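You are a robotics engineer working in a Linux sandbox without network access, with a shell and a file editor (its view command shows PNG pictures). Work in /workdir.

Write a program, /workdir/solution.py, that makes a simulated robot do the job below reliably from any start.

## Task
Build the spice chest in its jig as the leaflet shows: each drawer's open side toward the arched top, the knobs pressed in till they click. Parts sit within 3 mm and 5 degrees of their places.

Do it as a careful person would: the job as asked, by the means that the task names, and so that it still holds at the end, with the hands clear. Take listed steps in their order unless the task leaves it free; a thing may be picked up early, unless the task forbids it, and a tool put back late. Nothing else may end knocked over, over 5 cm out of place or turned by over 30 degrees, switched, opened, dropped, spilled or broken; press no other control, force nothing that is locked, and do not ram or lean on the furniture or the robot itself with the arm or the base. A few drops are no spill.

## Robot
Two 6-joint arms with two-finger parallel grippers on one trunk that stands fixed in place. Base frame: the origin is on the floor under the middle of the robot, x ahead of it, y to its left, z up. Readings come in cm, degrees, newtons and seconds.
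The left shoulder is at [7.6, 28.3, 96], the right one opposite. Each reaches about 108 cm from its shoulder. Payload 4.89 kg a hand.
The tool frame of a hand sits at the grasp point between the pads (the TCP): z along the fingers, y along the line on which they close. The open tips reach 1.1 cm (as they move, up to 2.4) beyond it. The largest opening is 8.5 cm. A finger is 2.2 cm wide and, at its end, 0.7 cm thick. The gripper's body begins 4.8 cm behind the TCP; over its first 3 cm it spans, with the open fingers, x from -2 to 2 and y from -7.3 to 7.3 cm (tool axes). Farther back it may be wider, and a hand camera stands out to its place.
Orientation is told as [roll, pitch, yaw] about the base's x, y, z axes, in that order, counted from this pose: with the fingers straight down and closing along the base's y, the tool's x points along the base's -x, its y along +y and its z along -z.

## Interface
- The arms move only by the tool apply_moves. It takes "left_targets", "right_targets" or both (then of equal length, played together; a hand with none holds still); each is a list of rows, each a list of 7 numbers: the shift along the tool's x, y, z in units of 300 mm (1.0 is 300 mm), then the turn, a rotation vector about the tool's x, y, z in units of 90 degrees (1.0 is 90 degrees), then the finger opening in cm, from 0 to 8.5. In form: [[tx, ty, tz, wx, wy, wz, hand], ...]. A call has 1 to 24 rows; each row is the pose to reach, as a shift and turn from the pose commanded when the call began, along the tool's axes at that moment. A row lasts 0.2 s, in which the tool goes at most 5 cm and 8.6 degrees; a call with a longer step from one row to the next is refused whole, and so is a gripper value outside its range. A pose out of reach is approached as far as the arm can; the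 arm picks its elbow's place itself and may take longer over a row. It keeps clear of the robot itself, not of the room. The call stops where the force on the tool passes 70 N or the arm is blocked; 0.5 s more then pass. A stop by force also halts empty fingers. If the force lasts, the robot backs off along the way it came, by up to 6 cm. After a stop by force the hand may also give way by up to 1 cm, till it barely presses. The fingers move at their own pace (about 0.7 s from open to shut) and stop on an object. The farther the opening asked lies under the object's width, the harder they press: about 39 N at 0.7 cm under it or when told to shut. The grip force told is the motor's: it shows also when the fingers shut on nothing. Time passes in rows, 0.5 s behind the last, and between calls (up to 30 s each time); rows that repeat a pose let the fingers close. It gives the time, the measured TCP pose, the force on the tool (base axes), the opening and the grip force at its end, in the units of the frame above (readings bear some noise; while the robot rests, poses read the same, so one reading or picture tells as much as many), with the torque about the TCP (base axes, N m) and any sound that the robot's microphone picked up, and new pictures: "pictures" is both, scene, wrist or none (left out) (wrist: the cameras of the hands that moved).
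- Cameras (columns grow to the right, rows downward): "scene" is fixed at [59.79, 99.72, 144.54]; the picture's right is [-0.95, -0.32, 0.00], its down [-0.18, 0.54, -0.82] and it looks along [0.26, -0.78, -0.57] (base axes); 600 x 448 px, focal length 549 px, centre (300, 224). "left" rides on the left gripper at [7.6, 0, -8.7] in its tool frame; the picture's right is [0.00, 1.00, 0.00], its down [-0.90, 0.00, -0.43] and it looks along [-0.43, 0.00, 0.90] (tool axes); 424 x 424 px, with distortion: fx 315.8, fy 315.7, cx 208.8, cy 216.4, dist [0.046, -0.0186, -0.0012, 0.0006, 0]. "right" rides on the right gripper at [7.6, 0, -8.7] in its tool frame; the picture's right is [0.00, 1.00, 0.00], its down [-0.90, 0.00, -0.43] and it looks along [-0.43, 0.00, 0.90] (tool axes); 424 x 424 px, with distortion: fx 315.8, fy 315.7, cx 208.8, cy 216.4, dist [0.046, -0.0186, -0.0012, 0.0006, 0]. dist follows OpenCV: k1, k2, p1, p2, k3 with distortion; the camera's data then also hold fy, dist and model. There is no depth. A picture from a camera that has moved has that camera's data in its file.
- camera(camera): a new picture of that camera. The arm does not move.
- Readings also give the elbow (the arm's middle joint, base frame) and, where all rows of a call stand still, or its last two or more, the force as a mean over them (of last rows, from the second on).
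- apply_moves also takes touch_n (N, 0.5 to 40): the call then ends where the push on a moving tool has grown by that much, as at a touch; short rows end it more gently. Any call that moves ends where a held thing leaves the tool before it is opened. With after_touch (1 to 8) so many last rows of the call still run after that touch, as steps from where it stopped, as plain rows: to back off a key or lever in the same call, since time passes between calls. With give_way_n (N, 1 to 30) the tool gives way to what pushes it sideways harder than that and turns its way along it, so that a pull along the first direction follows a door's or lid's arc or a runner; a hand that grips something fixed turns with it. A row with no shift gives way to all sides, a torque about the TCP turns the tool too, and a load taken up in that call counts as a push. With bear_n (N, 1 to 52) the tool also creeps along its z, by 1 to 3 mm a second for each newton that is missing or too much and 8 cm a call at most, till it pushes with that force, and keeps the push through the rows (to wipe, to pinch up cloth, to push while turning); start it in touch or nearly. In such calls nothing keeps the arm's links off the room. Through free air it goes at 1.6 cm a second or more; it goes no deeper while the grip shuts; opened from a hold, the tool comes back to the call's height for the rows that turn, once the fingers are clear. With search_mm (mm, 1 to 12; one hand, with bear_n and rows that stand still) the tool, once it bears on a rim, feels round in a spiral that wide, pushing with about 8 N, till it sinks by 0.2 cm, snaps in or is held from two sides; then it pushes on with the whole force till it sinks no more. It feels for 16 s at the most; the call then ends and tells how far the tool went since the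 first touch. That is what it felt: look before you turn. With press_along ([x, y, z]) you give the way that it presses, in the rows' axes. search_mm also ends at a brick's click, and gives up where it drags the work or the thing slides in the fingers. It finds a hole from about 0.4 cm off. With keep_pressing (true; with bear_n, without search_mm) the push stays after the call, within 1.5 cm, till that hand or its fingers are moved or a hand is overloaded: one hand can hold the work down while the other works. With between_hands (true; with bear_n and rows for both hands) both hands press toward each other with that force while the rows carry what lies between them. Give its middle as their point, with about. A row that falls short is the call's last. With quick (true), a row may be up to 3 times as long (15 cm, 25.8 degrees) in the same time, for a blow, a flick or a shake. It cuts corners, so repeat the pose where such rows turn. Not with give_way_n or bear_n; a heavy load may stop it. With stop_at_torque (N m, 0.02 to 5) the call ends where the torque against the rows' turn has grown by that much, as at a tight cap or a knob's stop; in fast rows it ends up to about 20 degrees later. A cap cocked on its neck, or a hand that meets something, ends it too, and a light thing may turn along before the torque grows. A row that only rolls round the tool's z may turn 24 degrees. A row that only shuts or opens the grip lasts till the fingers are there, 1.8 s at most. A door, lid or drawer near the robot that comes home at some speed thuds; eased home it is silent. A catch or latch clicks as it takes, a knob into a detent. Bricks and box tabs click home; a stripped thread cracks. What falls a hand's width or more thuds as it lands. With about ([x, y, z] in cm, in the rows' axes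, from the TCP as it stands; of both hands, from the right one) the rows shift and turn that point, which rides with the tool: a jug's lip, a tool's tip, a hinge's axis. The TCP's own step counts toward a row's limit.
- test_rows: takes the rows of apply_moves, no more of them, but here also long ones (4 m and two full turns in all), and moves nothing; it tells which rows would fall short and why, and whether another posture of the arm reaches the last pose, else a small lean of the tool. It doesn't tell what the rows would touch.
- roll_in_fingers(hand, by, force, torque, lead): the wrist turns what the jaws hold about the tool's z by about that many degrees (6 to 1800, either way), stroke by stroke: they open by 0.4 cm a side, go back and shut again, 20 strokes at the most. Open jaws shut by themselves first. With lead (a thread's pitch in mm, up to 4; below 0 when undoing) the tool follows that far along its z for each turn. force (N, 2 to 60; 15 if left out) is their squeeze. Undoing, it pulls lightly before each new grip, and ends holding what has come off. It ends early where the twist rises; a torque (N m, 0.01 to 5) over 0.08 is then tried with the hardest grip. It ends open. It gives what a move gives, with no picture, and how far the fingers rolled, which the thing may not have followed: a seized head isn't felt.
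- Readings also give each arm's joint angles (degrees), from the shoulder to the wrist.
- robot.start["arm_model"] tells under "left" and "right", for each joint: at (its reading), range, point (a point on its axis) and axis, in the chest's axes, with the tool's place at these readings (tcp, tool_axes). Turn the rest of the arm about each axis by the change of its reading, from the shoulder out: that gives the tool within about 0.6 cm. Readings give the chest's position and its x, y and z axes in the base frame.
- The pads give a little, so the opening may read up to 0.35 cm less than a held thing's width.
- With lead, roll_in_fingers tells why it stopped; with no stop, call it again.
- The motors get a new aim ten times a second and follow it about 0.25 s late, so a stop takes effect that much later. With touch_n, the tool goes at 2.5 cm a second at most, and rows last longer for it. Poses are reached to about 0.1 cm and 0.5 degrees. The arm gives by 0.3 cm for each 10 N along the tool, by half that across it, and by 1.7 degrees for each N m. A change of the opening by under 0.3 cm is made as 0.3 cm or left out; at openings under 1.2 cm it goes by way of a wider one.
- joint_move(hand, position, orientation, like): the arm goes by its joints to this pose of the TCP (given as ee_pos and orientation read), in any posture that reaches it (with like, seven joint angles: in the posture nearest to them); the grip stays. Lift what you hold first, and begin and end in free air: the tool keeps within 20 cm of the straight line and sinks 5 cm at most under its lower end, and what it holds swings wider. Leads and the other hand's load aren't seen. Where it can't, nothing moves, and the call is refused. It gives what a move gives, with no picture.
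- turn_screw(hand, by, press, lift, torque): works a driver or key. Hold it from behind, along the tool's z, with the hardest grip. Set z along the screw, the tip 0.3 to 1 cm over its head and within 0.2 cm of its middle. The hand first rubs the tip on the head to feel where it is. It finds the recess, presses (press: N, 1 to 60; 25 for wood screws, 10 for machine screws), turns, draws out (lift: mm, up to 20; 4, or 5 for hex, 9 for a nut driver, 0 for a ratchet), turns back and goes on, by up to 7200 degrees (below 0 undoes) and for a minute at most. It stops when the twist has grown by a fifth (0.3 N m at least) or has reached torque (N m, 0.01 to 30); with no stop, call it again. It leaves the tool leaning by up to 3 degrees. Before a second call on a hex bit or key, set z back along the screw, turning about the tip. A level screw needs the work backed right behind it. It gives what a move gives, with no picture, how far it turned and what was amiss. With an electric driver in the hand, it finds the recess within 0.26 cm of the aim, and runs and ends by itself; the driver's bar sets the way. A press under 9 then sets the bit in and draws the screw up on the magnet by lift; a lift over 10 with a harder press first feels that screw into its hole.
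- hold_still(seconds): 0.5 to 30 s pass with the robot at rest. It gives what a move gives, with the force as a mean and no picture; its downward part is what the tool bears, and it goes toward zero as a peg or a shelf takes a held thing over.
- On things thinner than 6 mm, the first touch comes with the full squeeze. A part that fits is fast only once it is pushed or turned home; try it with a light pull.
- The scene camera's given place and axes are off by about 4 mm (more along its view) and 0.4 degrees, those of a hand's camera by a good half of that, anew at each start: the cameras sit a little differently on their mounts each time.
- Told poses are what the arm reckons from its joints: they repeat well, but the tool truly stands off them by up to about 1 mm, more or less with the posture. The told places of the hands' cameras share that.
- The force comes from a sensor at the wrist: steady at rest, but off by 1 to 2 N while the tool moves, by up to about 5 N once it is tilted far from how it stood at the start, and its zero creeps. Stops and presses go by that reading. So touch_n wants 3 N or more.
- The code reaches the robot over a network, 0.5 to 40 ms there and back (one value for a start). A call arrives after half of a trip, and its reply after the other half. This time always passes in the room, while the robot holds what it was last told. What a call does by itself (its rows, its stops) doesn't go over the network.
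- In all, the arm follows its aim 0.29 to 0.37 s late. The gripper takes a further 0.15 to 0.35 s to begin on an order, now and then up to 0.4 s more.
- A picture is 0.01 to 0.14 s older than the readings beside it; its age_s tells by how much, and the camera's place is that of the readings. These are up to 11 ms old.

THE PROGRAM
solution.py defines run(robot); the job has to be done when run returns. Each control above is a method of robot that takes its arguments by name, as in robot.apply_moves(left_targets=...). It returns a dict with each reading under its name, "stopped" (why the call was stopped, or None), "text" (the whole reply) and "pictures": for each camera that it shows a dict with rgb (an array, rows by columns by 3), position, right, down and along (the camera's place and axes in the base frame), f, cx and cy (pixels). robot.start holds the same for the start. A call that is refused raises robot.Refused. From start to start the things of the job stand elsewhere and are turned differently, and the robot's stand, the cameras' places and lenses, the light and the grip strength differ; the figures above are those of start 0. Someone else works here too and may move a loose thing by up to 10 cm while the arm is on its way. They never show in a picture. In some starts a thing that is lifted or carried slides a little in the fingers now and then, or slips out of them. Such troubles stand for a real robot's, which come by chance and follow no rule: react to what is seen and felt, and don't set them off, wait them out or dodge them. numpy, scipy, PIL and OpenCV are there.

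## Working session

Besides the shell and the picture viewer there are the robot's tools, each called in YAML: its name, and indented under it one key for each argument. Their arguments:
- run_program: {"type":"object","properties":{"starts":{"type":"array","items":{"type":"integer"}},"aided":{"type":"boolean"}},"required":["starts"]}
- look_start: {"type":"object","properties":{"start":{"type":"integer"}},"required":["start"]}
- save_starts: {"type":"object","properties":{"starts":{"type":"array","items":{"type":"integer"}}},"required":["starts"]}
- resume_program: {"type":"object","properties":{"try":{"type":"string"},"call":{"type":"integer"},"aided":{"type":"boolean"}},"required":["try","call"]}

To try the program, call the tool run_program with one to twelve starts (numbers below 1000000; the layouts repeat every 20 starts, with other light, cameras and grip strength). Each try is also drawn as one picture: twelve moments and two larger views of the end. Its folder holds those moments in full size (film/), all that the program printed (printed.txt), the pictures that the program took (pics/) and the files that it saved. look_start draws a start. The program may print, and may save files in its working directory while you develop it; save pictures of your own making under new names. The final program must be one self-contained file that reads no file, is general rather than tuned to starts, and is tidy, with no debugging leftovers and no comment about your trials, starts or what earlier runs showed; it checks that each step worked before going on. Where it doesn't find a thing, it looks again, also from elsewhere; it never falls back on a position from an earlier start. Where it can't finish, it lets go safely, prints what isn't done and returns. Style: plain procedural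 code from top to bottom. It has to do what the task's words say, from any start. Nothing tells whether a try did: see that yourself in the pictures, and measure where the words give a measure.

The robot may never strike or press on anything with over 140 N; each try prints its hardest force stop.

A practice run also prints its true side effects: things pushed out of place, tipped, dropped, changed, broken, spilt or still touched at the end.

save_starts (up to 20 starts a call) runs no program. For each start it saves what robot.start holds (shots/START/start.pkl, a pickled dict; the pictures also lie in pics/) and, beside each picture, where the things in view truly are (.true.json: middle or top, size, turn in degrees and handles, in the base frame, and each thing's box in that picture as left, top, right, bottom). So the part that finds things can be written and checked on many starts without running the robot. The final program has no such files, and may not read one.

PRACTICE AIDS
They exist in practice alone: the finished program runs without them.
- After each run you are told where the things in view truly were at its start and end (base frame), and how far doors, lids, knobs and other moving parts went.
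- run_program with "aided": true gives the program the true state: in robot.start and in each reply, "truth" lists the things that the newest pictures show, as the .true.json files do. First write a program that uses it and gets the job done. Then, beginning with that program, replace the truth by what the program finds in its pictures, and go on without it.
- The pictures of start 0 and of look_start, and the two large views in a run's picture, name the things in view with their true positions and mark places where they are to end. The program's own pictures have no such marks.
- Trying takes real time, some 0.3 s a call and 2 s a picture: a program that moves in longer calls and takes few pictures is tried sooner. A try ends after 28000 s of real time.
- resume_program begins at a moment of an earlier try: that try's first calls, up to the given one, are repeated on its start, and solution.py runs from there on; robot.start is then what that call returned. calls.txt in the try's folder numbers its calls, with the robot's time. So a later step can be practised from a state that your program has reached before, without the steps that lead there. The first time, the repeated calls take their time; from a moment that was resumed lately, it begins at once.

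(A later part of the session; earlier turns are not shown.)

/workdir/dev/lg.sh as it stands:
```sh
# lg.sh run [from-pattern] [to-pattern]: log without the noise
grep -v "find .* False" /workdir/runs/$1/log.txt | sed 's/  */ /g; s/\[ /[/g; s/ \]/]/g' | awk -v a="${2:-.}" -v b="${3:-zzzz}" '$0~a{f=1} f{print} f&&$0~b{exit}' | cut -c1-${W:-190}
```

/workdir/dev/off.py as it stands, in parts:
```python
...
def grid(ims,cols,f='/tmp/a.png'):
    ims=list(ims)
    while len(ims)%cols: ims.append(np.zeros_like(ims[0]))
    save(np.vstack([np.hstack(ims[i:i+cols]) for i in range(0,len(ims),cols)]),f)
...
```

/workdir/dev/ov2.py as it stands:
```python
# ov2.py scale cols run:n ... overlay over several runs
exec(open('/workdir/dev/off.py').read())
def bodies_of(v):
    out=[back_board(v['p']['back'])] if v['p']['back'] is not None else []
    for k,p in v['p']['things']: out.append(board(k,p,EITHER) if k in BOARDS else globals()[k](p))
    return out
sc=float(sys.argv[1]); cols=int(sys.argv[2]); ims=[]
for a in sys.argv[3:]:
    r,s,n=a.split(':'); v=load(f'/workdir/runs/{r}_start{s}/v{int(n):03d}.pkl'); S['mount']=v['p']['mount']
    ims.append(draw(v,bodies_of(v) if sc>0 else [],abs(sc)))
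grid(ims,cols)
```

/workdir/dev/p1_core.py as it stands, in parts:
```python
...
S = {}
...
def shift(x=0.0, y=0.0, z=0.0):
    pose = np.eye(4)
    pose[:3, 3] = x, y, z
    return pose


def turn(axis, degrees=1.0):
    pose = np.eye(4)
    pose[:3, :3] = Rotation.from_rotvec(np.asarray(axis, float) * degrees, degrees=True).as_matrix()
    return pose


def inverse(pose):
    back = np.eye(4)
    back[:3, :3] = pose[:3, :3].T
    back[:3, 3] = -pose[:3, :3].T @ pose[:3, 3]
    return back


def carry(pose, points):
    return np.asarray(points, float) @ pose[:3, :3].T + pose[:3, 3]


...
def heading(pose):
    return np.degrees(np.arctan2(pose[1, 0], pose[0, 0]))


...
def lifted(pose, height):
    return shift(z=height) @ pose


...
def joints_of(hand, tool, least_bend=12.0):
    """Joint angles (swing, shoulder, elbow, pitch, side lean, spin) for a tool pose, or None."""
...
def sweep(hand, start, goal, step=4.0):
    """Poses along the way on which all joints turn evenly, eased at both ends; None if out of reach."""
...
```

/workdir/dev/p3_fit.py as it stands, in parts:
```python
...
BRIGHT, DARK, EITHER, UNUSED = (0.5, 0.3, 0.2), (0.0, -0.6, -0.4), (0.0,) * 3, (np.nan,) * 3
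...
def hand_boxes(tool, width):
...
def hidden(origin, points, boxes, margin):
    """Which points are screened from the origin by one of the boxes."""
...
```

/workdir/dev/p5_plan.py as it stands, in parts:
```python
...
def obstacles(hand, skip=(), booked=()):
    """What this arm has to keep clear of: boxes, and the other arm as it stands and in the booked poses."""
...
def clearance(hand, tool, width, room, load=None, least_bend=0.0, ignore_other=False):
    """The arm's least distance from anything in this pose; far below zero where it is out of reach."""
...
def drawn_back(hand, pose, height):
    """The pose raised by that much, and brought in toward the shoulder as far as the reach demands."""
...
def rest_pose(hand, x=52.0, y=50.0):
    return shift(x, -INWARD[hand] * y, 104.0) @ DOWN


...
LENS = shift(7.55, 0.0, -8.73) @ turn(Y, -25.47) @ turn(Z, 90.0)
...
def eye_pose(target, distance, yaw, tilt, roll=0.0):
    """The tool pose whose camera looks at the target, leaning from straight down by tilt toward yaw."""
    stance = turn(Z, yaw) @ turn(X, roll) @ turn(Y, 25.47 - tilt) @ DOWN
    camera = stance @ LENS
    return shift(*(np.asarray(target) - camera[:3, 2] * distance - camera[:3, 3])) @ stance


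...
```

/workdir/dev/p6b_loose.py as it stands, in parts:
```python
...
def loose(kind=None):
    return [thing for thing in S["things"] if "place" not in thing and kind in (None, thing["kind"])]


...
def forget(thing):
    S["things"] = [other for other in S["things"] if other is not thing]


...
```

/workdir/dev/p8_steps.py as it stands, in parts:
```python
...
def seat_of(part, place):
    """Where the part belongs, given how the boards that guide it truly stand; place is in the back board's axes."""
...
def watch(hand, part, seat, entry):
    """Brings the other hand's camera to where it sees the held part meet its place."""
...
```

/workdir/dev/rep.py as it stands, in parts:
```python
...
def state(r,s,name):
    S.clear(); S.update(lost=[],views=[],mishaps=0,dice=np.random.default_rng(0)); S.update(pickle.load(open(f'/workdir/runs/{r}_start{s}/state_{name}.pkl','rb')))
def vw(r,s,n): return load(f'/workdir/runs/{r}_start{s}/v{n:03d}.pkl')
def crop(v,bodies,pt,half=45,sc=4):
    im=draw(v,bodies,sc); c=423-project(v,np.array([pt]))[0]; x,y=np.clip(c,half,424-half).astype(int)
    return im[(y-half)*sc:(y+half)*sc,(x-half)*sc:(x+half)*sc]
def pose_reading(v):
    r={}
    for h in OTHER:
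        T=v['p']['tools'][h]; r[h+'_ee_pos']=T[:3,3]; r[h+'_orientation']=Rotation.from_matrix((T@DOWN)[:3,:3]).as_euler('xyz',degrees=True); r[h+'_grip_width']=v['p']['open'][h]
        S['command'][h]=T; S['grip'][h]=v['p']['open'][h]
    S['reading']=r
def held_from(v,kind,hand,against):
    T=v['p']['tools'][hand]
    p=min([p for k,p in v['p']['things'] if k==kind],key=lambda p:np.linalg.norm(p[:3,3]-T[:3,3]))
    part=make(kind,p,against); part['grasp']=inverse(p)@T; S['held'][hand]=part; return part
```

run_program:
  starts: [40,42,44,45,46,48,49,50]

```text
start 40: the program ran to its end; ended at 1297 s after 611 calls; force stops 0; side effects: none; picture: runs/024_start40/film.png
truly, at the start (base frame, cm): divider middle [76.2, 45.2, 78.4], turned -69.0 degrees; side board middle [79.8, 46.6, 78.7], turned -69.0 degrees; divider middle [83.5, 48.0, 78.4], turned 111.0 degrees; side board middle [87.1, 49.4, 78.7], turned 111.0 degrees; end board middle [90.7, 50.8, 78.4], turned -69.0 degrees; notched shelf board middle [94.4, 52.2, 78.4], turned -69.0 degrees; end board middle [98.0, 53.6, 78.4], turned 111.0 degrees; spice drawer middle [69.7, 2.1, 77.6], turned -48.0 degrees; spice drawer middle [81.7, -9.2, 77.6], turned 122.0 degrees; spice drawer middle [94.8, -32.5, 77.6], turned 13.0 degrees; spice drawer middle [91.3, -8.4, 77.6], turned -106.0 degrees; spice drawer middle [92.3, -18.0, 77.6], turned -168.0 degrees; spice drawer middle [81.7, -24.4, 77.6], turned 4.0 degrees; turned knob middle [98.1, -7.4, 75.0], turned 179.0 degrees; turned knob middle [63.6, 18.9, 75.0], turned 148.0 degrees; turned knob middle [104.2, -7.6, 75.0], turned 173.0 degrees
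truly, at the end (base frame, cm): divider middle [85.1, 19.8, 79.9], turned 0.0 degrees; side board middle [85.1, 4.3, 79.5], turned 0.0 degrees; divider middle [85.1, 12.1, 79.9], turned 180.0 degrees; side board middle [85.1, 27.6, 79.5], turned -180.0 degrees; end board middle [79.3, 16.0, 79.9], turned -90.0 degrees; notched shelf board middle [85.1, 16.0, 79.9], turned -90.0 degrees; end board middle [90.9, 16.0, 79.9], turned 90.0 degrees; spice drawer middle [88.0, 23.6, 79.9], turned -90.0 degrees; spice drawer middle [82.3, 23.6, 79.9], turned -90.0 degrees; spice drawer middle [82.3, 8.2, 79.9], turned -90.0 degrees; spice drawer middle [88.0, 15.9, 79.9], turned -90.0 degrees; spice drawer middle [88.0, 8.2, 79.9], turned -90.0 degrees; spice drawer middle [82.2, 16.0, 79.9], turned -90.0 degrees; turned knob middle [88.0, 23.6, 84.2], turned -143.0 degrees; turned knob middle [82.3, 8.2, 84.2], turned 166.0 degrees; turned knob middle [88.0, 8.2, 84.2], turned -128.0 degrees

start 42: the program ran to its end; ended at 1253 s after 581 calls; force stops 0; side effects: none; picture: runs/024_start42/film.png
truly, at the start (base frame, cm): divider middle [71.1, 31.5, 78.4], turned -63.0 degrees; side board middle [74.6, 33.3, 78.7], turned -63.0 degrees; divider middle [78.0, 35.1, 78.4], turned 117.0 degrees; side board middle [81.5, 36.8, 78.7], turned 117.0 degrees; end board middle [85.0, 38.6, 78.4], turned -63.0 degrees; notched shelf board middle [88.4, 40.4, 78.4], turned -63.0 degrees; end board middle [91.9, 42.2, 78.4], turned 117.0 degrees; spice drawer middle [79.8, -48.6, 77.6], turned 35.0 degrees; spice drawer middle [110.0, -33.1, 77.6], turned -138.0 degrees; spice drawer middle [84.1, -38.0, 77.6], turned -57.0 degrees; spice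 drawer middle [67.4, -6.2, 77.6], turned 46.0 degrees; spice drawer middle [84.4, -24.6, 77.6], turned -93.0 degrees; spice drawer middle [94.5, -51.1, 77.6], turned -95.0 degrees; turned knob middle [98.8, -29.0, 75.0], turned 29.0 degrees; turned knob middle [87.8, -48.6, 75.0], turned -177.0 degrees; turned knob middle [70.4, -18.2, 75.0], turned 109.0 degrees
truly, at the end (base frame, cm): divider middle [85.0, -3.0, 79.9], turned 0.0 degrees; side board middle [85.0, -10.7, 79.5], turned 0.0 degrees; divider middle [85.0, 4.8, 79.9], turned -180.0 degrees; side board middle [85.0, 12.6, 79.5], turned -180.0 degrees; end board middle [79.2, 0.9, 79.9], turned -90.0 degrees; notched shelf board middle [85.0, 0.9, 79.9], turned -90.0 degrees; end board middle [90.8, 1.0, 79.9], turned 90.0 degrees; spice drawer middle [82.2, -6.8, 79.9], turned -90.0 degrees; spice drawer middle [87.9, 8.6, 79.9], turned -90.0 degrees; spice drawer middle [82.2, 8.6, 79.9], turned -90.0 degrees; spice drawer middle [87.9, -6.7, 79.9], turned -90.0 degrees; spice drawer middle [82.2, 0.8, 79.9], turned -90.0 degrees; spice drawer middle [87.9, 0.9, 79.9], turned -90.0 degrees; turned knob middle [82.2, 0.8, 84.2], turned -73.0 degrees; turned knob middle [87.9, 8.6, 84.2], turned 151.0 degrees; turned knob middle [87.9, 0.9, 84.2], turned -171.0 degrees

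start 44: the program ran to its end; ended at 1452 s after 666 calls; force stops 0; side effects: none; picture: runs/024_start44/film.png
truly, at the start (base frame, cm): divider middle [73.8, 38.9, 78.4], turned -95.0 degrees; side board middle [77.6, 38.5, 78.7], turned -95.0 degrees; divider middle [81.5, 38.2, 78.4], turned 85.0 degrees; side board middle [85.4, 37.8, 78.7], turned 85.0 degrees; end board middle [89.3, 37.5, 78.4], turned -95.0 degrees; notched shelf board middle [93.2, 37.1, 78.4], turned -95.0 degrees; end board middle [97.1, 36.8, 78.4], turned 85.0 degrees; spice drawer middle [85.6, -19.2, 77.6], turned 122.0 degrees; spice drawer middle [107.5, -33.1, 77.6], turned -119.0 degrees; spice drawer middle [89.3, -29.2, 77.6], turned -140.0 degrees; spice drawer middle [98.9, -22.0, 77.6], turned 177.0 degrees; spice drawer middle [74.6, -38.3, 77.6], turned -142.0 degrees; spice drawer middle [94.9, -42.3, 77.6], turned 55.0 degrees; turned knob middle [96.9, -14.6, 75.0], turned 156.0 degrees; turned knob middle [85.8, -12.2, 74.8], turned 26.0 degrees; turned knob middle [79.8, -15.1, 74.8], turned -26.0 degrees
truly, at the end (base frame, cm): divider middle [85.1, 2.1, 79.9], turned -180.0 degrees; side board middle [85.1, 17.6, 79.5], turned -180.0 degrees; divider middle [85.1, 9.8, 79.9], turned 0.0 degrees; side board middle [85.1, -5.7, 79.5], turned 0.0 degrees; end board middle [79.3, 6.0, 79.9], turned -90.0 degrees; notched shelf board middle [85.1, 6.0, 79.9], turned -90.0 degrees; end board middle [90.9, 6.0, 79.9], turned 90.0 degrees; spice drawer middle [82.2, 6.0, 79.9], turned -90.0 degrees; spice drawer middle [88.0, 13.6, 79.9], turned -90.0 degrees; spice drawer middle [87.9, 5.9, 79.9], turned -90.0 degrees; spice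 drawer middle [82.3, 13.6, 79.9], turned -90.0 degrees; spice drawer middle [88.0, -1.7, 79.9], turned -90.0 degrees; spice drawer middle [82.3, -1.7, 79.9], turned -90.0 degrees; turned knob middle [87.9, 5.9, 84.2], turned -161.0 degrees; turned knob middle [88.0, 13.6, 84.2], turned 13.0 degrees; turned knob middle [82.3, -1.7, 84.2], turned -89.0 degrees

start 45: the program ran to its end; ended at 1266 s after 597 calls; force stops 0; side effects: none; picture: runs/024_start45/film.png
truly, at the start (base frame, cm): divider middle [70.5, 38.8, 78.4], turned -72.0 degrees; side board middle [74.2, 40.0, 78.7], turned -72.0 degrees; divider middle [77.9, 41.2, 78.4], turned 108.0 degrees; side board middle [81.6, 42.4, 78.7], turned 108.0 degrees; end board middle [85.3, 43.6, 78.4], turned -72.0 degrees; notched shelf board middle [89.0, 44.8, 78.4], turned -72.0 degrees; end board middle [92.7, 46.0, 78.4], turned 108.0 degrees; spice drawer middle [91.8, -17.3, 77.6], turned -112.0 degrees; spice drawer middle [86.4, -27.2, 77.6], turned 112.0 degrees; spice drawer middle [87.2, -36.9, 77.6], turned -63.0 degrees; spice drawer middle [100.8, -9.0, 77.6], turned 89.0 degrees; spice drawer middle [97.6, -30.1, 77.6], turned -92.0 degrees; spice drawer middle [101.3, -42.8, 77.6], turned -170.0 degrees; turned knob middle [76.7, -42.3, 75.0], turned -27.0 degrees; turned knob middle [70.8, -15.1, 75.0], turned -139.0 degrees; turned knob middle [62.1, -9.0, 75.6], turned -11.0 degrees
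truly, at the end (base frame, cm): divider middle [85.0, 9.8, 79.9], turned 0.0 degrees; side board middle [85.0, -5.7, 79.5], turned 0.0 degrees; divider middle [85.0, 2.1, 79.9], turned -180.0 degrees; side board middle [85.0, 17.6, 79.5], turned 180.0 degrees; end board middle [79.2, 5.9, 79.9], turned -90.0 degrees; notched shelf board middle [85.0, 5.9, 79.9], turned -90.0 degrees; end board middle [90.8, 5.9, 79.9], turned 90.0 degrees; spice drawer middle [87.9, -1.8, 79.9], turned -90.0 degrees; spice drawer middle [82.1, -1.7, 79.9], turned -90.0 degrees; spice drawer middle [82.2, 5.9, 79.9], turned -90.0 degrees; spice drawer middle [87.9, 13.6, 79.9], turned -90.0 degrees; spice drawer middle [87.9, 5.9, 79.9], turned -90.0 degrees; spice drawer middle [82.2, 13.7, 79.9], turned -90.0 degrees; turned knob middle [82.1, -1.7, 84.2], turned -70.0 degrees; turned knob middle [87.9, 13.6, 84.2], turned 109.0 degrees; turned knob middle [82.2, 5.9, 84.2], turned 16.0 degrees

start 46: the program ran to its end; ended at 1383 s after 638 calls; force stops 0; side effects: none; picture: runs/024_start46/film.png
truly, at the start (base frame, cm): divider middle [70.7, 43.1, 78.4], turned -94.0 degrees; side board middle [74.6, 42.8, 78.7], turned -94.0 degrees; divider middle [78.4, 42.5, 78.4], turned 86.0 degrees; side board middle [82.3, 42.2, 78.7], turned 86.0 degrees; end board middle [86.2, 41.9, 78.4], turned -94.0 degrees; notched shelf board middle [90.1, 41.6, 78.4], turned -94.0 degrees; end board middle [94.0, 41.3, 78.4], turned 86.0 degrees; spice drawer middle [70.3, -5.3, 77.6], turned -22.0 degrees; spice drawer middle [80.6, -46.1, 77.6], turned 64.0 degrees; spice drawer middle [84.9, -19.0, 77.6], turned -179.0 degrees; spice drawer middle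 [97.4, -22.3, 77.6], turned -86.0 degrees; spice drawer middle [71.5, -41.1, 77.6], turned 94.0 degrees; spice drawer middle [103.0, -34.6, 77.6], turned 50.0 degrees; turned knob middle [73.9, -32.4, 75.0], turned -14.0 degrees; turned knob middle [87.4, -11.7, 74.8], turned -98.0 degrees; turned knob middle [66.5, -31.7, 75.0], turned 85.0 degrees
truly, at the end (base frame, cm): divider middle [85.0, 2.2, 79.9], turned 180.0 degrees; side board middle [85.1, 17.6, 79.5], turned 180.0 degrees; divider middle [85.0, 9.8, 79.9], turned 0.0 degrees; side board middle [85.0, -5.7, 79.5], turned 0.0 degrees; end board middle [79.2, 6.0, 79.9], turned -90.0 degrees; notched shelf board middle [85.0, 6.0, 79.9], turned -90.0 degrees; end board middle [90.9, 6.0, 79.9], turned 90.0 degrees; spice drawer middle [82.2, 13.6, 79.9], turned -90.0 degrees; spice drawer middle [82.2, 6.0, 79.9], turned -90.0 degrees; spice drawer middle [87.8, -1.7, 79.9], turned -90.0 degrees; spice drawer middle [87.9, 6.0, 79.9], turned -90.0 degrees; spice drawer middle [82.2, -1.6, 79.9], turned -90.0 degrees; spice drawer middle [88.0, 13.7, 79.9], turned -90.0 degrees; turned knob middle [73.9, -32.4, 75.0], turned -14.0 degrees; turned knob middle [82.2, 13.6, 84.2], turned 18.0 degrees; turned knob middle [87.8, -1.7, 84.2], turned -163.0 degrees

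start 48: the program ran to its end; ended at 385 s after 186 calls; force stops 0; side effects: none; picture: runs/024_start48/film.png
truly, at the start (base frame, cm): divider middle [66.2, 37.4, 78.4], turned -67.0 degrees; side board middle [69.8, 38.9, 78.7], turned -67.0 degrees; divider middle [73.4, 40.4, 78.4], turned 113.0 degrees; side board middle [77.0, 41.9, 78.7], turned 113.0 degrees; end board middle [80.6, 43.4, 78.4], turned -67.0 degrees; notched shelf board middle [84.2, 44.9, 78.4], turned -67.0 degrees; end board middle [87.8, 46.4, 78.4], turned 113.0 degrees; spice drawer middle [79.5, -9.1, 77.6], turned 112.0 degrees; spice drawer middle [75.1, -41.4, 77.6], turned -41.0 degrees; spice drawer middle [96.6, -38.6, 77.6], turned 22.0 degrees; spice drawer middle [92.1, -17.4, 77.6], turned -160.0 degrees; spice drawer middle [104.7, -18.6, 77.6], turned 13.0 degrees; spice drawer middle [101.7, -28.8, 77.6], turned -130.0 degrees; turned knob middle [62.2, 8.5, 75.0], turned -116.0 degrees; turned knob middle [72.0, -18.5, 74.8], turned 69.0 degrees; turned knob middle [84.8, -39.3, 75.0], turned 126.0 degrees
truly, at the end (base frame, cm): divider middle [65.8, 37.2, 78.4], turned -67.0 degrees; side board middle [85.0, -0.8, 79.6], turned 0.0 degrees; divider middle [93.8, 48.7, 78.8], turned -163.0 degrees; side board middle [85.1, 22.6, 79.5], turned 180.0 degrees; end board middle [79.2, 10.9, 79.9], turned -90.0 degrees; notched shelf board middle [85.0, 10.9, 79.9], turned -90.0 degrees; end board middle [90.8, 10.9, 79.9], turned 90.0 degrees; spice drawer middle [79.5, -9.1, 77.6], turned 112.0 degrees; spice drawer middle [75.1, -41.4, 77.6], turned -41.0 degrees; spice drawer middle [92.1, -17.4, 77.6], turned -160.0 degrees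; spice drawer middle [104.7, -18.6, 77.6], turned 13.0 degrees; turned knob middle [62.2, 8.5, 75.0], turned -116.0 degrees; turned knob middle [72.0, -18.5, 74.8], turned 69.0 degrees; turned knob middle [61.8, -19.9, 75.0], turned 41.0 degrees; turned knob middle [68.7, 3.1, 75.0], turned 130.0 degrees; turned knob middle [65.3, -6.0, 74.8], turned -158.0 degrees

start 49: the program ran to its end; ended at 1302 s after 616 calls; force stops 0; side effects: none; picture: runs/024_start49/film.png
truly, at the start (base frame, cm): divider middle [65.9, 43.9, 78.4], turned -102.0 degrees; side board middle [69.7, 43.0, 78.7], turned -102.0 degrees; divider middle [73.5, 42.2, 78.4], turned 78.0 degrees; side board middle [77.3, 41.3, 78.7], turned 78.0 degrees; end board middle [81.1, 40.5, 78.4], turned -102.0 degrees; notched shelf board middle [84.9, 39.7, 78.4], turned -102.0 degrees; end board middle [88.7, 38.8, 78.4], turned 78.0 degrees; spice drawer middle [65.1, -5.2, 77.6], turned 179.0 degrees; spice drawer middle [105.6, -42.1, 77.6], turned 165.0 degrees; spice drawer middle [92.2, -25.9, 77.6], turned -175.0 degrees; spice drawer middle [103.0, -26.6, 77.6], turned -73.0 degrees; spice drawer middle [76.9, -39.3, 77.6], turned -28.0 degrees; spice drawer middle [88.9, -43.7, 77.6], turned -147.0 degrees; turned knob middle [75.4, -26.2, 75.0], turned -27.0 degrees; turned knob middle [100.8, -17.5, 75.0], turned 142.0 degrees; turned knob middle [70.9, 6.3, 74.8], turned -29.0 degrees
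truly, at the end (base frame, cm): divider middle [85.0, 9.7, 79.9], turned -180.0 degrees; side board middle [85.1, 17.6, 79.5], turned -180.0 degrees; divider middle [85.0, 2.1, 79.9], turned 0.0 degrees; side board middle [85.0, -5.7, 79.5], turned 0.0 degrees; end board middle [79.2, 5.9, 79.9], turned -90.0 degrees; notched shelf board middle [85.1, 5.9, 79.9], turned -90.0 degrees; end board middle [90.9, 5.9, 79.9], turned 90.0 degrees; spice drawer middle [88.0, 13.6, 79.9], turned -90.0 degrees; spice drawer middle [82.3, 13.5, 79.9], turned -90.0 degrees; spice drawer middle [82.2, 5.9, 79.9], turned -90.0 degrees; spice drawer middle [87.9, 5.9, 79.9], turned -90.0 degrees; spice drawer middle [82.2, -1.8, 79.9], turned -90.0 degrees; spice drawer middle [88.0, -1.7, 79.9], turned -90.0 degrees; turned knob middle [88.0, 13.6, 84.2], turned 76.0 degrees; turned knob middle [88.0, -1.7, 84.2], turned 174.0 degrees; turned knob middle [82.2, 5.9, 84.2], turned 61.0 degrees

start 50: the program ran to its end; ended at 1306 s after 601 calls; force stops 0; side effects: none; picture: runs/024_start50/film.png
truly, at the start (base frame, cm): divider middle [76.1, 49.7, 78.4], turned -79.0 degrees; side board middle [79.9, 50.5, 78.7], turned -79.0 degrees; divider middle [83.7, 51.2, 78.4], turned 101.0 degrees; side board middle [87.6, 51.9, 78.7], turned 101.0 degrees; end board middle [91.4, 52.7, 78.4], turned -79.0 degrees; notched shelf board middle [95.2, 53.4, 78.4], turned -79.0 degrees; end board middle [99.1, 54.2, 78.4], turned 101.0 degrees; spice drawer middle [69.3, -1.1, 77.6], turned -20.0 degrees; spice drawer middle [74.3, -27.4, 77.6], turned -133.0 degrees; spice drawer middle [81.4, -38.3, 77.6], turned -126.0 degrees; spice drawer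 middle [89.8, -9.5, 77.6], turned 154.0 degrees; spice drawer middle [87.7, -19.8, 77.6], turned -38.0 degrees; spice drawer middle [103.0, -21.0, 77.6], turned -56.0 degrees; turned knob middle [82.3, -9.2, 75.0], turned -174.0 degrees; turned knob middle [62.2, 12.4, 75.0], turned -161.0 degrees; turned knob middle [99.1, -30.0, 75.0], turned 1.0 degrees
truly, at the end (base frame, cm): divider middle [85.0, 12.1, 79.9], turned 0.0 degrees; side board middle [85.1, 4.3, 79.5], turned 0.0 degrees; divider middle [85.0, 19.8, 79.9], turned 180.0 degrees; side board middle [85.1, 27.6, 79.5], turned -180.0 degrees; end board middle [79.2, 16.0, 79.9], turned -90.0 degrees; notched shelf board middle [85.1, 16.0, 79.9], turned -90.0 degrees; end board middle [90.9, 16.0, 79.9], turned 90.0 degrees; spice drawer middle [88.0, 23.7, 79.9], turned -90.0 degrees; spice drawer middle [88.0, 16.0, 79.9], turned -90.0 degrees; spice drawer middle [82.2, 8.3, 79.9], turned -90.0 degrees; spice drawer middle [82.2, 23.6, 79.9], turned -91.0 degrees; spice drawer middle [88.0, 8.3, 79.9], turned -90.0 degrees; spice drawer middle [82.3, 15.9, 79.9], turned -90.0 degrees; turned knob middle [88.0, 8.3, 84.2], turned -163.0 degrees; turned knob middle [82.3, 15.9, 84.2], turned 167.0 degrees; turned knob middle [82.2, 8.3, 84.2], turned -92.0 degrees
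```

```bash
cd /workdir/dev; cat > sum.sh <<'E'
for d in /workdir/runs/$1_start*; do n=$(basename $d); echo "== $n: $(grep -c CHECKPOINT $d/log.txt) steps $(tail -1 $d/log.txt | cut -c1-70) $(grep -c 'probe [1-9]' $d/log.txt) reprobes $(grep -c ' press ' $d/log.txt) presses $(grep -c 'plan rough' $d/log.txt) rough $(grep -c 'via \[' $d/log.txt) via"; sh /workdir/dev/lg.sh $n | grep "TROUBLE\|LOST\|probe [3-9]\|EVENT\|seek" | grep -v "EVENT snap" | sed 's/stopped in row.*//; s/ None$//' | cut -c1-130 | head -${2:-8}; done
E
sh sum.sh 024
```

```text
== 024_start40: 20 steps 1297s p203 DONE 0 reprobes 6 presses 2 rough 1 via
1096s p180 seek knob True 2
1211s p194 seek knob True 2
== 024_start42: 20 steps 1253s p197 DONE 0 reprobes 6 presses 0 rough 2 via
== 024_start44: 20 steps 1452s p226 DONE 8 reprobes 6 presses 1 rough 3 via
182s p30 probe 3 None [-3.32 0.59 4.6] -0.11 [0.01 0.04 0.16] [0.21 0.15 -0.02]
190s p32 probe 4 None [-0.35 0.42 -0.17] -0.05 [-0.01 0.04 0.01] [-0.03 0.01 0.]
257s p45 probe 3 None [-0.43 -0.36 -0.18] -0.03 [-0.06 0.03 0.03] [0.03 -0.03 0.04]
1241s p201 EVENT None 
1241s p201 TROUBLE a part slipped out of the fingers 
1243s p201 LOST knob 0.00 [89.93 -24.11 84.29] [90.11 -24.23 82.46]
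1255s p203 seek knob True 2
1371s p217 seek knob True 2
== 024_start45: 20 steps 1266s p202 DONE 1 reprobes 6 presses 1 rough 2 via
1149s p190 seek knob True 2
== 024_start46: 19 steps 1383s p217 CRASH Trouble('the knob cannot be taken as it lies') 5 reprobes 5 presses 1 rough 1 via
850s p146 probe 3 None [-0.32 0.12 5.84] -0.04 [-0.07 -0.04 0.3] [0.08 0.34 0.44]
857s p147 probe 4 None [-0.65 -0.17 5.53] -0.03 [0.01 0.1 0.33] [0.08 0.26 -0.06]
864s p148 probe 5 None [-1.44 0. 5.2] 0.02 [0.02 -0.03 0.29] [0.08 0.31 -0.06]
866s p148 TROUBLE the knob does not go in
1121s p183 TROUBLE the knob cannot be taken as it lies
1175s p188 seek knob True 2
1261s p199 TROUBLE the knob cannot be taken as it lies
1277s p201 TROUBLE the knob cannot be taken as it lies
== 024_start48: 6 steps 385s p69 CRASH RuntimeError('board lost') 0 reprobes 0 presses 0 rough 0 via
343s p61 TROUBLE the divider in the fingers was not made out
349s p63 TROUBLE the divider in the fingers was not made out
355s p65 TROUBLE the divider in the fingers was not made out
385s p69 seek divider False 4
== 024_start49: 20 steps 1302s p211 DONE 4 reprobes 6 presses 2 rough 1 via
190s p35 probe 3 None [-0.97 0.05 7.03] 0.04 [0.03 -0.04 0.47] [-0.04 0.08 -0.06]
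197s p37 probe 4 None [-0.4 -0.5 -0.08] -0.09 [0.05 0.04 -0.02] [-0.02 0.22 0.1]
1103s p188 seek knob True 2
1218s p202 seek knob True 2
== 024_start50: 20 steps 1306s p199 DONE 0 reprobes 6 presses 0 rough 3 via
```

```bash
cd /workdir/dev; W=150 sh lg.sh 024_start48 "CHECKPOINT 5" | grep -v "find" | head -14; echo; W=150 sh lg.sh 024_start46 "CHECKPOINT 13" "TROUBLE" | grep -v "find\|pairing" | tail -22; W=150 sh lg.sh 024_start46 "1121s" | grep -v "find .* 0\.[0-5]" | head -24; python3 ov2.py 1 3 024:48:60 024:48:61 024:48:64 024:46:147 024:46:199 024:46:183
```

```text
309s p58 CHECKPOINT 5
309s p58 grasp divider tilt 0 offset -2.85 depth 1.50 flip 0 lean 0
319s p59 before pick divider left 0.93 134.00 [-0.14 0.08 -0.02] [-0.04 0.04 -0.17]
325s p59 gripped 0.80 [-0.08 -0.01 0.52] [-0.03 -0.01 0.02] [0. 0.02 0.01]
330s p59 lifted None 0.80 [-0.11 0.07 -0.98]
343s p61 held 0.33 246.00 [-0.06 -0.15 -0.08] [-0.04 1.13 0.02] 0.33 0.27 (0.60)
343s p61 TROUBLE the divider in the fingers was not made out None
349s p63 held 0.38 246.00 [-0.06 -0.16 -0.09] [-0.03 1.16 -0.03] 0.33 0.24 (0.60)
349s p63 TROUBLE the divider in the fingers was not made out None
355s p65 held 0.37 244.00 [-0.04 -0.13 -0.05] [0.01 0.59 0.1] 0.37 0.25 (0.60)
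355s p65 TROUBLE the divider in the fingers was not made out None
367s p65 put down True [97.1 49.36 79.7] [0.07 -0.02 3.92] [-0.3 -0.6 -0.9]
385s p69 seek divider False 4
385s p69 CRASH RuntimeError('board lost')

806s p141 gripped 1.95 [1.32 0.41 0.46] [-0.18 0.24 -0.12] [-0.04 0.01 0.02]
809s p141 lifted None 1.95 [1.6 0.72 -0.02]
816s p142 held 0.97 31.00 [-0.06 0.05 -0.02] [-0. 2.54 -0.] 0.97 0.96 ()
827s p143 held 0.97 31.00 [-0.02 0.02 -0.01] [-0. -0.24 -0.] 0.97 0.94 (0.60 0.60)
827s p143 aim off [-0.02 0.05 -0.01] [-0. -0.19 -0.1] seat [-2.84 -0.02 8.82]
830s p143 probe 0 None [-0.64 0. 5.06] 0.07 [-0.02 0.07 0.3] [0.08 0.01 -0.06]
834s p144 held 0.97 31.00 [0.02 -0.01 0.02] [-0. -0.87 -0.] 0.97 0.96 (0.50 0.70)
834s p144 aim off [0.01 0.04 -0.] [-0. -1.07 -0.1] seat [-2.84 -0.02 8.83]
837s p144 probe 1 None [-1.04 -0.2 5.32] 0.08 [0.03 0.04 0.31] [-0. 0.23 -0.1]
840s p145 held 1.00 30.00 [-0.04 -0.01 0.02] [-0. 0.84 -0.] 0.97 0.83 (0.50)
840s p145 aim off [-0.08 -0.04 -0.03] [-0.08 0.87 -0.15] seat [-2.84 -0.04 8.83]
844s p145 probe 2 None [-0.52 -0.1 5.31] 0.00 [0.01 0.05 0.33] [-0.16 0.37 -0.09]
847s p146 held 0.97 31.00 [0.03 0.01 -0.02] [-0. 0.37 -0.] 0.97 0.96 (0.50)
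847s p146 aim off [-0.01 0.01 0.03] [-0.24 0.54 -0.13] seat [-2.83 -0.04 8.83]
850s p146 probe 3 None [-0.32 0.12 5.84] -0.04 [-0.07 -0.04 0.3] [0.08 0.34 0.44]
854s p147 held 1.00 31.00 [-0.01 -0.02 0.01] [0. -0.08 -0.] 0.97 0.96 (0.60 0.70)
854s p147 aim off [-0.05 -0.02 -0.01] [-0. 0.06 0.4] seat [-2.83 -0.05 8.83]
857s p147 probe 4 None [-0.65 -0.17 5.53] -0.03 [0.01 0.1 0.33] [0.08 0.26 -0.06]
861s p148 held 1.00 31.00 [-0. 0. -0.02] [-0. 0.05 -0.] 0.97 0.96 (0.60 0.60)
861s p148 aim off [0.04 -0.03 -0.03] [0. 0.11 -0.1] seat [-2.83 -0.05 8.83]
864s p148 probe 5 None [-1.44 0. 5.2] 0.02 [0.02 -0.03 0.29] [0.08 0.31 -0.06]
866s p148 TROUBLE the knob does not go in None
1121s p183 pairing ((50.00 50.00) (50.00 50.00))
1121s p183 TROUBLE the knob cannot be taken as it lies None
1130s p183 pairing ((50.00 50.00) (50.00 50.00))
1139s p185 pairing ((50.00 50.00) (50.00 50.00))
1139s p185 plan rough knob right [73.26 -15.86 75.03] 0.84 3.31
1146s p186 before pick knob right 0.86 56.00 [-0.07 -0.01 0.] [-0.05 1.67 1.13]
1150s p186 gripped 3.28 [-0.5 -0.63 -0.04] [0.06 -0.07 -0.02] [-0.07 -0.03 0.01]
1154s p186 lifted None 3.28 [-0.83 -0.52 -0.77]
1159s p186 put down False [70.12 -11.1 76.67] [-0.03 0. 0.05] [-0.74 -0.82 0.86]
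1175s p188 seek knob True 2
1175s p188 pairing ((50.00 50.00) (4.00 4.00))
1183s p190 find knob True 1.00 157.00 2 [69.04 -12. 75.04] 56.16 -0.01
1183s p190 pairing ((50.00 50.00) (4.00 4.00))
1183s p190 plan knob left [69.04 -12. 75.04] tilt 45.79 45.00 camera up 0.71 2.00 via None [2.85 7.7]
1197s p191 before pick knob left 0.99 76.00 [0.13 0.03 -0.05] [-0.7 1.81 -0.19]
1201s p191 gripped 1.91 [1.73 1.46 0.37] [-0.14 0.2 -0.19] [-0.02 0.05 -0.08]
1205s p191 lifted None 1.91 [2.59 1.7 -0.51]
1220s p193 held 0.91 64.00 [0.12 -0.11 0.26] [0.01 2. 0.] 0.71 0.64 (0.60)
1223s p195 held 0.94 66.00 [-0.02 -0.01 0.02] [0. -0.51 0.] 0.92 0.62 (0.70)
1223s p195 aim off [-0.07 0.01 0.03] [-0.22 -0.41 -0.19] seat [2.94 7.7 8.8]
1227s p195 probe 0 None [-0.07 0.42 0.29] -0.02 [-0.01 0.02 0.03] [0.22 -0.11 -0.2]
1228s p195 down False [-0.01 0.01 0.24] [-0.68 -0.19 1.] [0.06 -0.07 0.04]
1232s p197 PLACED knob [2.85 7.7] 1.00 124.00 [0.03 -0.1 0.17] [0.01 0.09 0.06]
1251s p197 EVENT snap stopped in row 23 (left hand): the force on the tool changed by as much as was asked; the commanded pose now lies on the row's l
```

View /tmp/a.png

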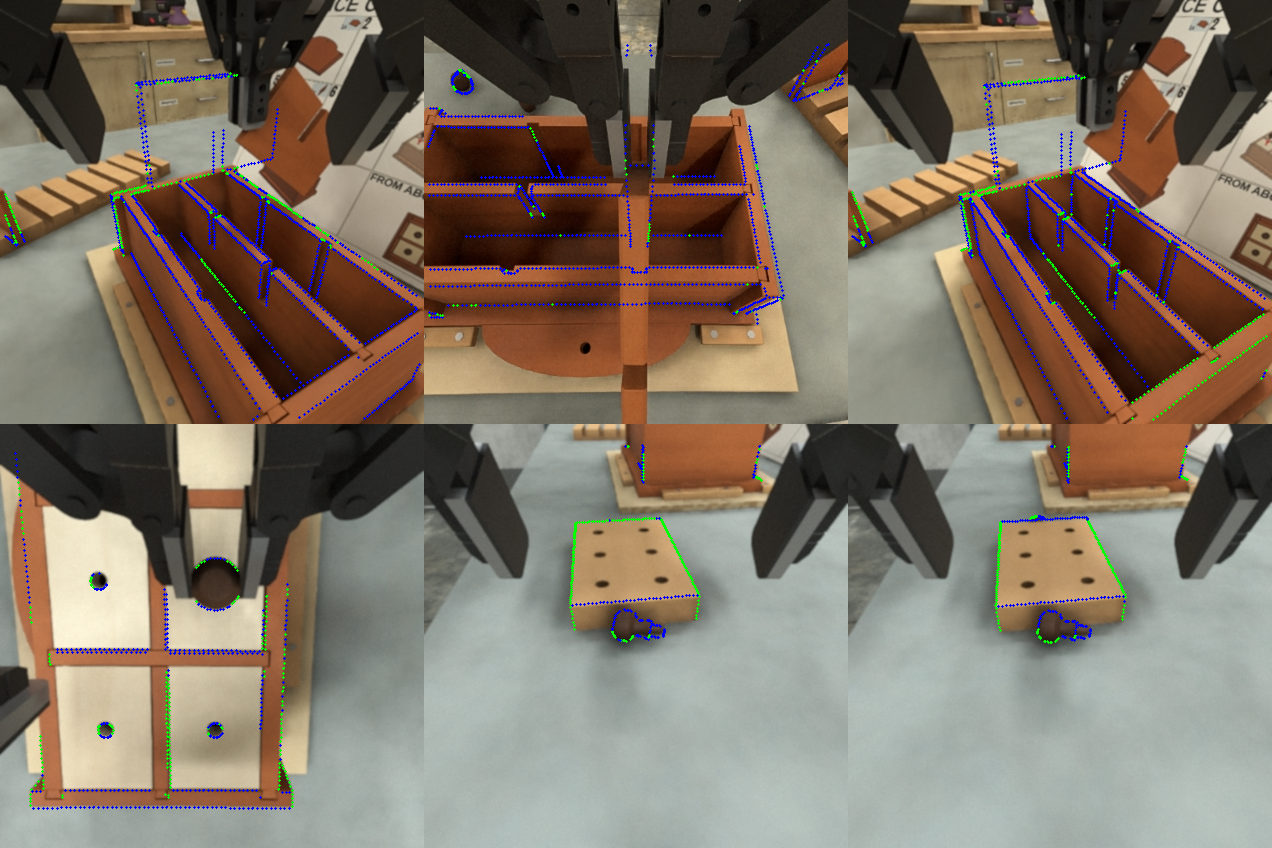

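```bash
cd /workdir/dev; W=150 sh lg.sh 024_start46 "CHECKPOINT 13" "probe 0" | grep -v "pairing" | head -8;W=150 sh lg.sh 024_start46 "864s" "CHECKPOINT" | grep -v "pairing" | head -8; sed 's/  */ /g' ../runs/024_start46/log.txt | awk '/CHECKPOINT 18/{f=1} f' | head -12 | cut -c1-120; cat > /tmp/t8.py <<'E'
exec(open('/workdir/dev/rep.py').read())
state('024',46,'18')
for t in loose(): print(t['kind'],t['pose'][:3,3],heading(t['pose']),t['pose'][:3,2],t['score'])
k=loose('knob')[0]; b=loose('block')[0]
print(carry(inverse(b['pose']),k['pose'][:3,3]), carry(inverse(b['pose'])@k['pose'],(0,0,-2.5)))
ims=[]
for n in (198,199,200,201):
    v=vw('024',46,n); ims.append(crop(v,[k,b],k['pose'][:3,3],50,3))
grid(ims,4)
E
python3 /tmp/t8.py
```

```text
781s p138 CHECKPOINT 13
785s p139 find knob True 0.94 104.00 1 [85.3 -28.21 75.06] 135.43 0.31
790s p140 find knob True 0.97 176.00 2 [85.28 -28.22 75.13] 142.68 0.30
790s p140 find knob True 0.60 75.00 1 [87.85 -12.4 75.08] -74.48 0.29
790s p140 plan knob right [85.28 -28.22 75.13] tilt 34.76 37.50 camera up 0.61 2.00 via None [-2.85 0.]
801s p141 before pick knob right 1.00 48.00 [0.17 -0.06 -0.03] [-0.11 2.86 -0.04]
806s p141 gripped 1.95 [1.32 0.41 0.46] [-0.18 0.24 -0.12] [-0.04 0.01 0.02]
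809s p141 lifted None 1.95 [1.6 0.72 -0.02]
864s p148 probe 5 None [-1.44 0. 5.2] 0.02 [0.02 -0.03 0.29] [0.08 0.31 -0.06]
866s p148 TROUBLE the knob does not go in None
883s p150 held 0.94 70.00 [0.08 0.03 0.19] [0.01 -5.45 0.] 0.96 0.96 (0.20)
886s p152 held 0.96 70.00 [-0.01 -0.02 0.03] [0. 0.56 -0.] 0.96 0.96 (0.70)
886s p152 aim off [-0.02 0. 0.08] [0. 0.41 -0.1] seat [-2.82 -0.06 8.82]
890s p152 probe 0 None [0.05 0.26 -0.33] -0.04 [-0.05 0.01 0.01] [0.31 0.01 -0.16]
891s p152 down False [-0.05 0. 0.2] [0.13 0.33 -0.26] [-0.04 0.03 0.01]
895s p154 PLACED knob [-2.85 0.] 0.99 124.00 [0.04 0.07 0.13] [0.09 0.06 0.05]
1253s p197 CHECKPOINT 18
1253s p197 pairing ((50.00))
1257s p198 find knob True 0.77 95.00 1 [ 73.16 -32.22 75.07] 146.03 0.15
1261s p199 find knob False 0.24 72.00 1 [75.45 -3.95 75.9 ] -75.00 0.28
1261s p199 find knob True 0.65 159.00 2 [ 73.1 -32.2 75.06] 158.55 0.03
1261s p199 pairing ((50.00))
1261s p199 TROUBLE the knob cannot be taken as it lies None
1270s p199 pairing ((50.00))
1273s p200 find knob True 0.67 94.00 1 [ 73.17 -32.22 75.07] 157.43 0.20
1277s p201 find knob True 0.67 165.00 2 [ 73.09 -32.19 75.05] 101.68 0.02
1277s p201 pairing ((50.00))
1277s p201 TROUBLE the knob cannot be taken as it lies None
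block [ 73.898 -24.132  76.149] -0.2254785471246917 [-0.005  0.008  1.   ] 0.9866666666666667
knob [ 73.1   -32.459  75.074] 170.6052768412071 [-0.975  0.198  0.099] 0.6666666666666666
[-0.77  -8.321 -1.136] [ 1.669 -8.804 -1.398]
```

View /tmp/a.png

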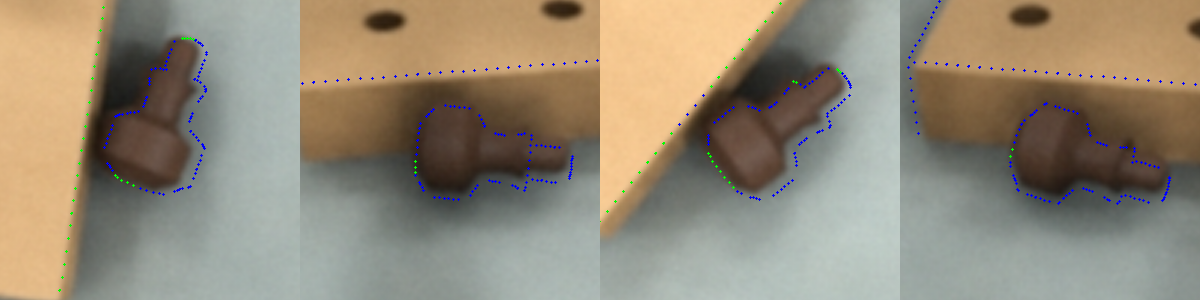

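```bash
cd /workdir/dev; cat > /tmp/t9.py <<'E'
exec(open('/workdir/dev/rep.py').read())
state('024',46,'13')
v=vw('024',46,142); pose_reading(v); part=held_from(v,'knob','right',DARK); part['width']=1.9
forget(min(loose('knob'),key=lambda t:np.linalg.norm(t['pose'][:2,3]-(85.3,-28.2))))
print(S['command']['left'][:3,3],joints_of('left',S['command']['left'],0),S['grip'],S['command']['right'][:3,3],S['command']['right'][:3,2])
def look(h): return 'view'
def set_grip(h,w): S['grip'][h]=w
def settle(h,w,**k): S['command'][h]=w[-1]
def tool_pose(h): return S['command'][h]
_t=travel
def travel(h,g):
    try: _t(h,g)
    except Trouble as e: print('no way',g[:3,3]); raise
seat=seat_of(part,shift(-2.85,0,8.8)@turn(Z,heading(part['pose'])))
print(watch('right',part,seat,0.9))
room=obstacles('left',booked=[lifted(seat,z)@part['grasp'] for z in (0,1.9)])
target=carry(lifted(seat,1.3)@part['hull'][0],(0,0,-1.6))
for yaw in range(20,-101,-10):
    print(yaw,[(round(clearance('left',T,8.5,room,None,20.),1),int(hidden((T@LENS)[:3,3],np.array([target]),hand_boxes(lifted(seat,1.9)@part['grasp'],1.9),.1)[0])) for d in (21,30) for t in (58,42) for T in [eye_pose(target,d,yaw,t)]])
E
python3 /tmp/t9.py | sed 's/np.float64//g' | tail -18
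```

```text
no way [ 80.449  16.137 100.022]
no way [ 72.052   7.74  100.022]
no way [ 82.247  16.294 100.022]
no way [ 84.045  16.137 100.022]
[]
20 [((-3.9), 0), ((-5.2), 1), ((-1.8), 0), ((-1.2), 1)]
10 [((-4.4), 0), ((-5.0), 1), ((1.2), 0), ((-0.7), 1)]
0 [((-3.6), 0), ((-4.9), 0), ((2.9), 0), ((0.2), 0)]
-10 [((-2.4), 0), ((-4.2), 0), ((4.3), 0), ((1.5), 0)]
-20 [((-1.3), 0), ((-3.8), 0), ((5.8), 0), ((2.9), 0)]
-30 [((-0.3), 0), ((-3.6), 0), ((7.2), 0), ((4.2), 0)]
-40 [((0.7), 0), ((-3.5), 0), ((8.5), 0), ((4.9), 0)]
-50 [((1.7), 0), ((-3.4), 0), ((9.5), 0), ((5.0), 0)]
-60 [((2.0), 0), ((-3.3), 0), ((9.8), 0), ((5.1), 0)]
-70 [((2.0), 0), ((-3.3), 0), ((9.9), 0), ((5.1), 0)]
-80 [((2.1), 0), ((-3.2), 0), ((10.0), 0), ((5.2), 0)]
-90 [((2.1), 0), ((-3.2), 0), ((10.0), 0), ((5.2), 0)]
-100 [((2.1), 0), ((-3.3), 0), ((10.0), 0), ((5.2), 0)]
```

```bash
cd /workdir/dev; python3 /tmp/t9.py | sed 's/np.float64//g' | head -3; cat >> /tmp/t9.py <<'E'
print('-----')
start=S['command']['left']; room=obstacles('left'); print(clearance('left',start,8.5,room),clearance('left',start,8.5,room,ignore_other=True))
goal=eye_pose(target,21,-60,58)
for route in ([],[drawn_back('left',start,6),rest_pose('left',62.,35.),drawn_back('left',goal,6)]):
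    st=[start]+route+[goal]; legs=[sweep('left',a,b) for a,b in zip(st,st[1:])]
    print([None if l is None else [round(clearance('left',p,8.5,room),1) for p in l] for l in legs])
E
python3 /tmp/t9.py | sed 's/np.float64//g' | sed -n '/-----/,$p'
```

```text
[87.82 13.68 91.4 ] [-10.586  53.272  47.518   7.47    1.405  10.594] {'left': 8.5, 'right': 1.95} [82.29  4.49 90.17] [ 0.003  0.61  -0.792]
no way [77.909 11.112 91.777]
no way [78.872 11.787 91.777]
-----
-0.08915320651242853 6.606370322623629
[[(-0.3), (-0.8), (-1.2), (-1.2), (-0.6), (-0.3), (-0.5), (-0.1), (1.1), (1.6), (2.0)]]
[[(-0.6), (-1.2), (-1.2), (-1.2)], [(-1.0), (-0.1), (2.4), (5.3), (8.5), (11.8), (15.2), (18.5), (21.8), (24.1), (25.2)], [(24.4), (22.7), (20.3), (18.0), (15.7), (13.5), (11.2), (9.1), (7.1), (5.5), (4.0), (3.3)], [(2.8), (2.1), (1.9), (2.0)]]
```

```bash
cd /workdir/dev; for s in 44 49; do W=130 sh lg.sh 024_start$s "CHECKPOINT 2" "CHECKPOINT 4" | grep "held\|probe\|aim\|inside\|down\|PLACED\|grasp" | cut -d' ' -f3- | sed 's/ None//'; echo; done | head -70
```

```text
grasp end tilt 16 offset 0 depth 1.00 flip 0 lean 0
held 0.89 386.00 [0.1 0.16 0.05] [-0.16 -0.01 -0.04] 0.78 0.79 ()
held 0.88 376.00 [-0.01 -0.03 -0.01] [-0.2 -0.13 0.03] 0.89 0.89 ()
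aim off [-0.01 0. -0.02] [0.08 -0.11 -0.13] seat [5.81 -0. 7.2]
probe 0 [1.09 0.16 0.95] 0.03 [0.04 -0.02 0.02] [-0.02 -0.01 -0.01]
held 0.91 375.00 [-0.01 0.04 -0.] [-0.21 0.04 0.01] 0.91 0.91 ()
inside False [0.01 -0.03 -0.05] [0.07 -0.07 -0.06] [0.5 0.21 0.23]
down False [-0.03 -0.02 0.04] [0.09 -0.12 -0.13] [-0.03 0.07 -0.04]
PLACED end [5.8 0.] 0.87 504.00 [-0.03 0.03 0.] [0.42 -0.02 -0.13]
grasp end tilt 0 offset 0 depth 1.00 flip 0 lean 0
held 0.75 349.00 [0.03 -0.14 -0.3] [-0.08 0.05 -0.05] 0.51 0.77 (0.30)
held 0.75 356.00 [-0.13 0.08 -0.01] [-0.15 -0.01 -0.08] 0.77 0.78 (0.50)
aim off [-0.07 0.11 -0.03] [-0.34 0.02 -0.12] seat [-5.79 0.03 7.2]
probe 0 [-0.21 0.58 0.14] -0.09 [-0.01 0.07 0.] [0.06 0.22 0.18]
held 0.84 379.00 [0.05 -0.04 0.] [-0.12 0.01 -0.02] 0.83 0.83 ()
inside False [0.05 0.06 0.02] [0.08 0.23 0.24] [-0.21 -0.21 -0.39]
down False [0.06 0.08 0.02] [-0.12 -0.26 0.02] [0.02 0. -0.05]
PLACED end [-5.8 0.] 0.94 445.00 [0.02 0.1 -0.01] [-0.07 -0.06 0.08]

grasp end tilt 16 offset 1.80 depth 1.00 flip 0 lean 0
held 0.94 374.00 [-0.05 -0.01 -0.01] [0.09 -0.15 -0.33] 0.94 0.94 ()
held 0.91 384.00 [-0.01 0.02 -0.01] [-0.01 -0.02 -0.24] 0.91 0.91 ()
aim off [-0.03 0.08 0.05] [-0.01 -0.17 -0.21] seat [5.8 0.06 7.2]
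probe 0 [-0.24 0.14 0.21] -0.01 [-0.02 -0.01 0.03] [-0.01 -0.17 -0.21]
held 0.94 374.00 [0.02 -0. 0.01] [-0.03 -0.01 -0.2] 0.93 0.93 ()
inside False [-0.02 -0.03 0.02] [-0.03 -0.17 -0.17] [0.31 0.04 0.3]
down False [0.05 0.05 0.01] [0.24 0.01 0.] [0.04 0.11 0.]
PLACED end [5.8 0.] 0.94 472.00 [0.07 0.05 -0.03] [0.08 -0.02 -0.01]
grasp end tilt 0 offset 0 depth 1.00 flip 0 lean 0
held 0.78 328.00 [0.02 -0. 0.09] [-0. 0.23 -0.02] 0.81 0.74 (0.20)
held 0.83 351.00 [-0.02 0.08 -0.03] [-0.17 -0. -0.14] 0.82 0.82 (0.50)
aim off [-0.04 0.05 -0.11] [-0.37 0.13 -0.36] seat [-5.8 0.04 7.2]
probe 0 [-0.13 -0.08 0.08] -0.00 [0.04 -0.01 -0.05] [0.03 0.03 -0.05]
held 0.91 340.00 [-0.06 0.02 0.] [-0.26 -0.05 -0.12] 0.90 0.91 (0.50)
inside False [-0.04 0.01 -0.01] [-0.06 -0.02 -0.03] [-0.29 -0.42 0.16]
down False [0.03 0.04 -0.05] [0.08 -0.6 0.06] [0.07 0.03 -0.04]
PLACED end [-5.8 0.] 0.95 422.00 [0.02 0.02 -0.03] [-0.35 -0.06 -0.11]
```

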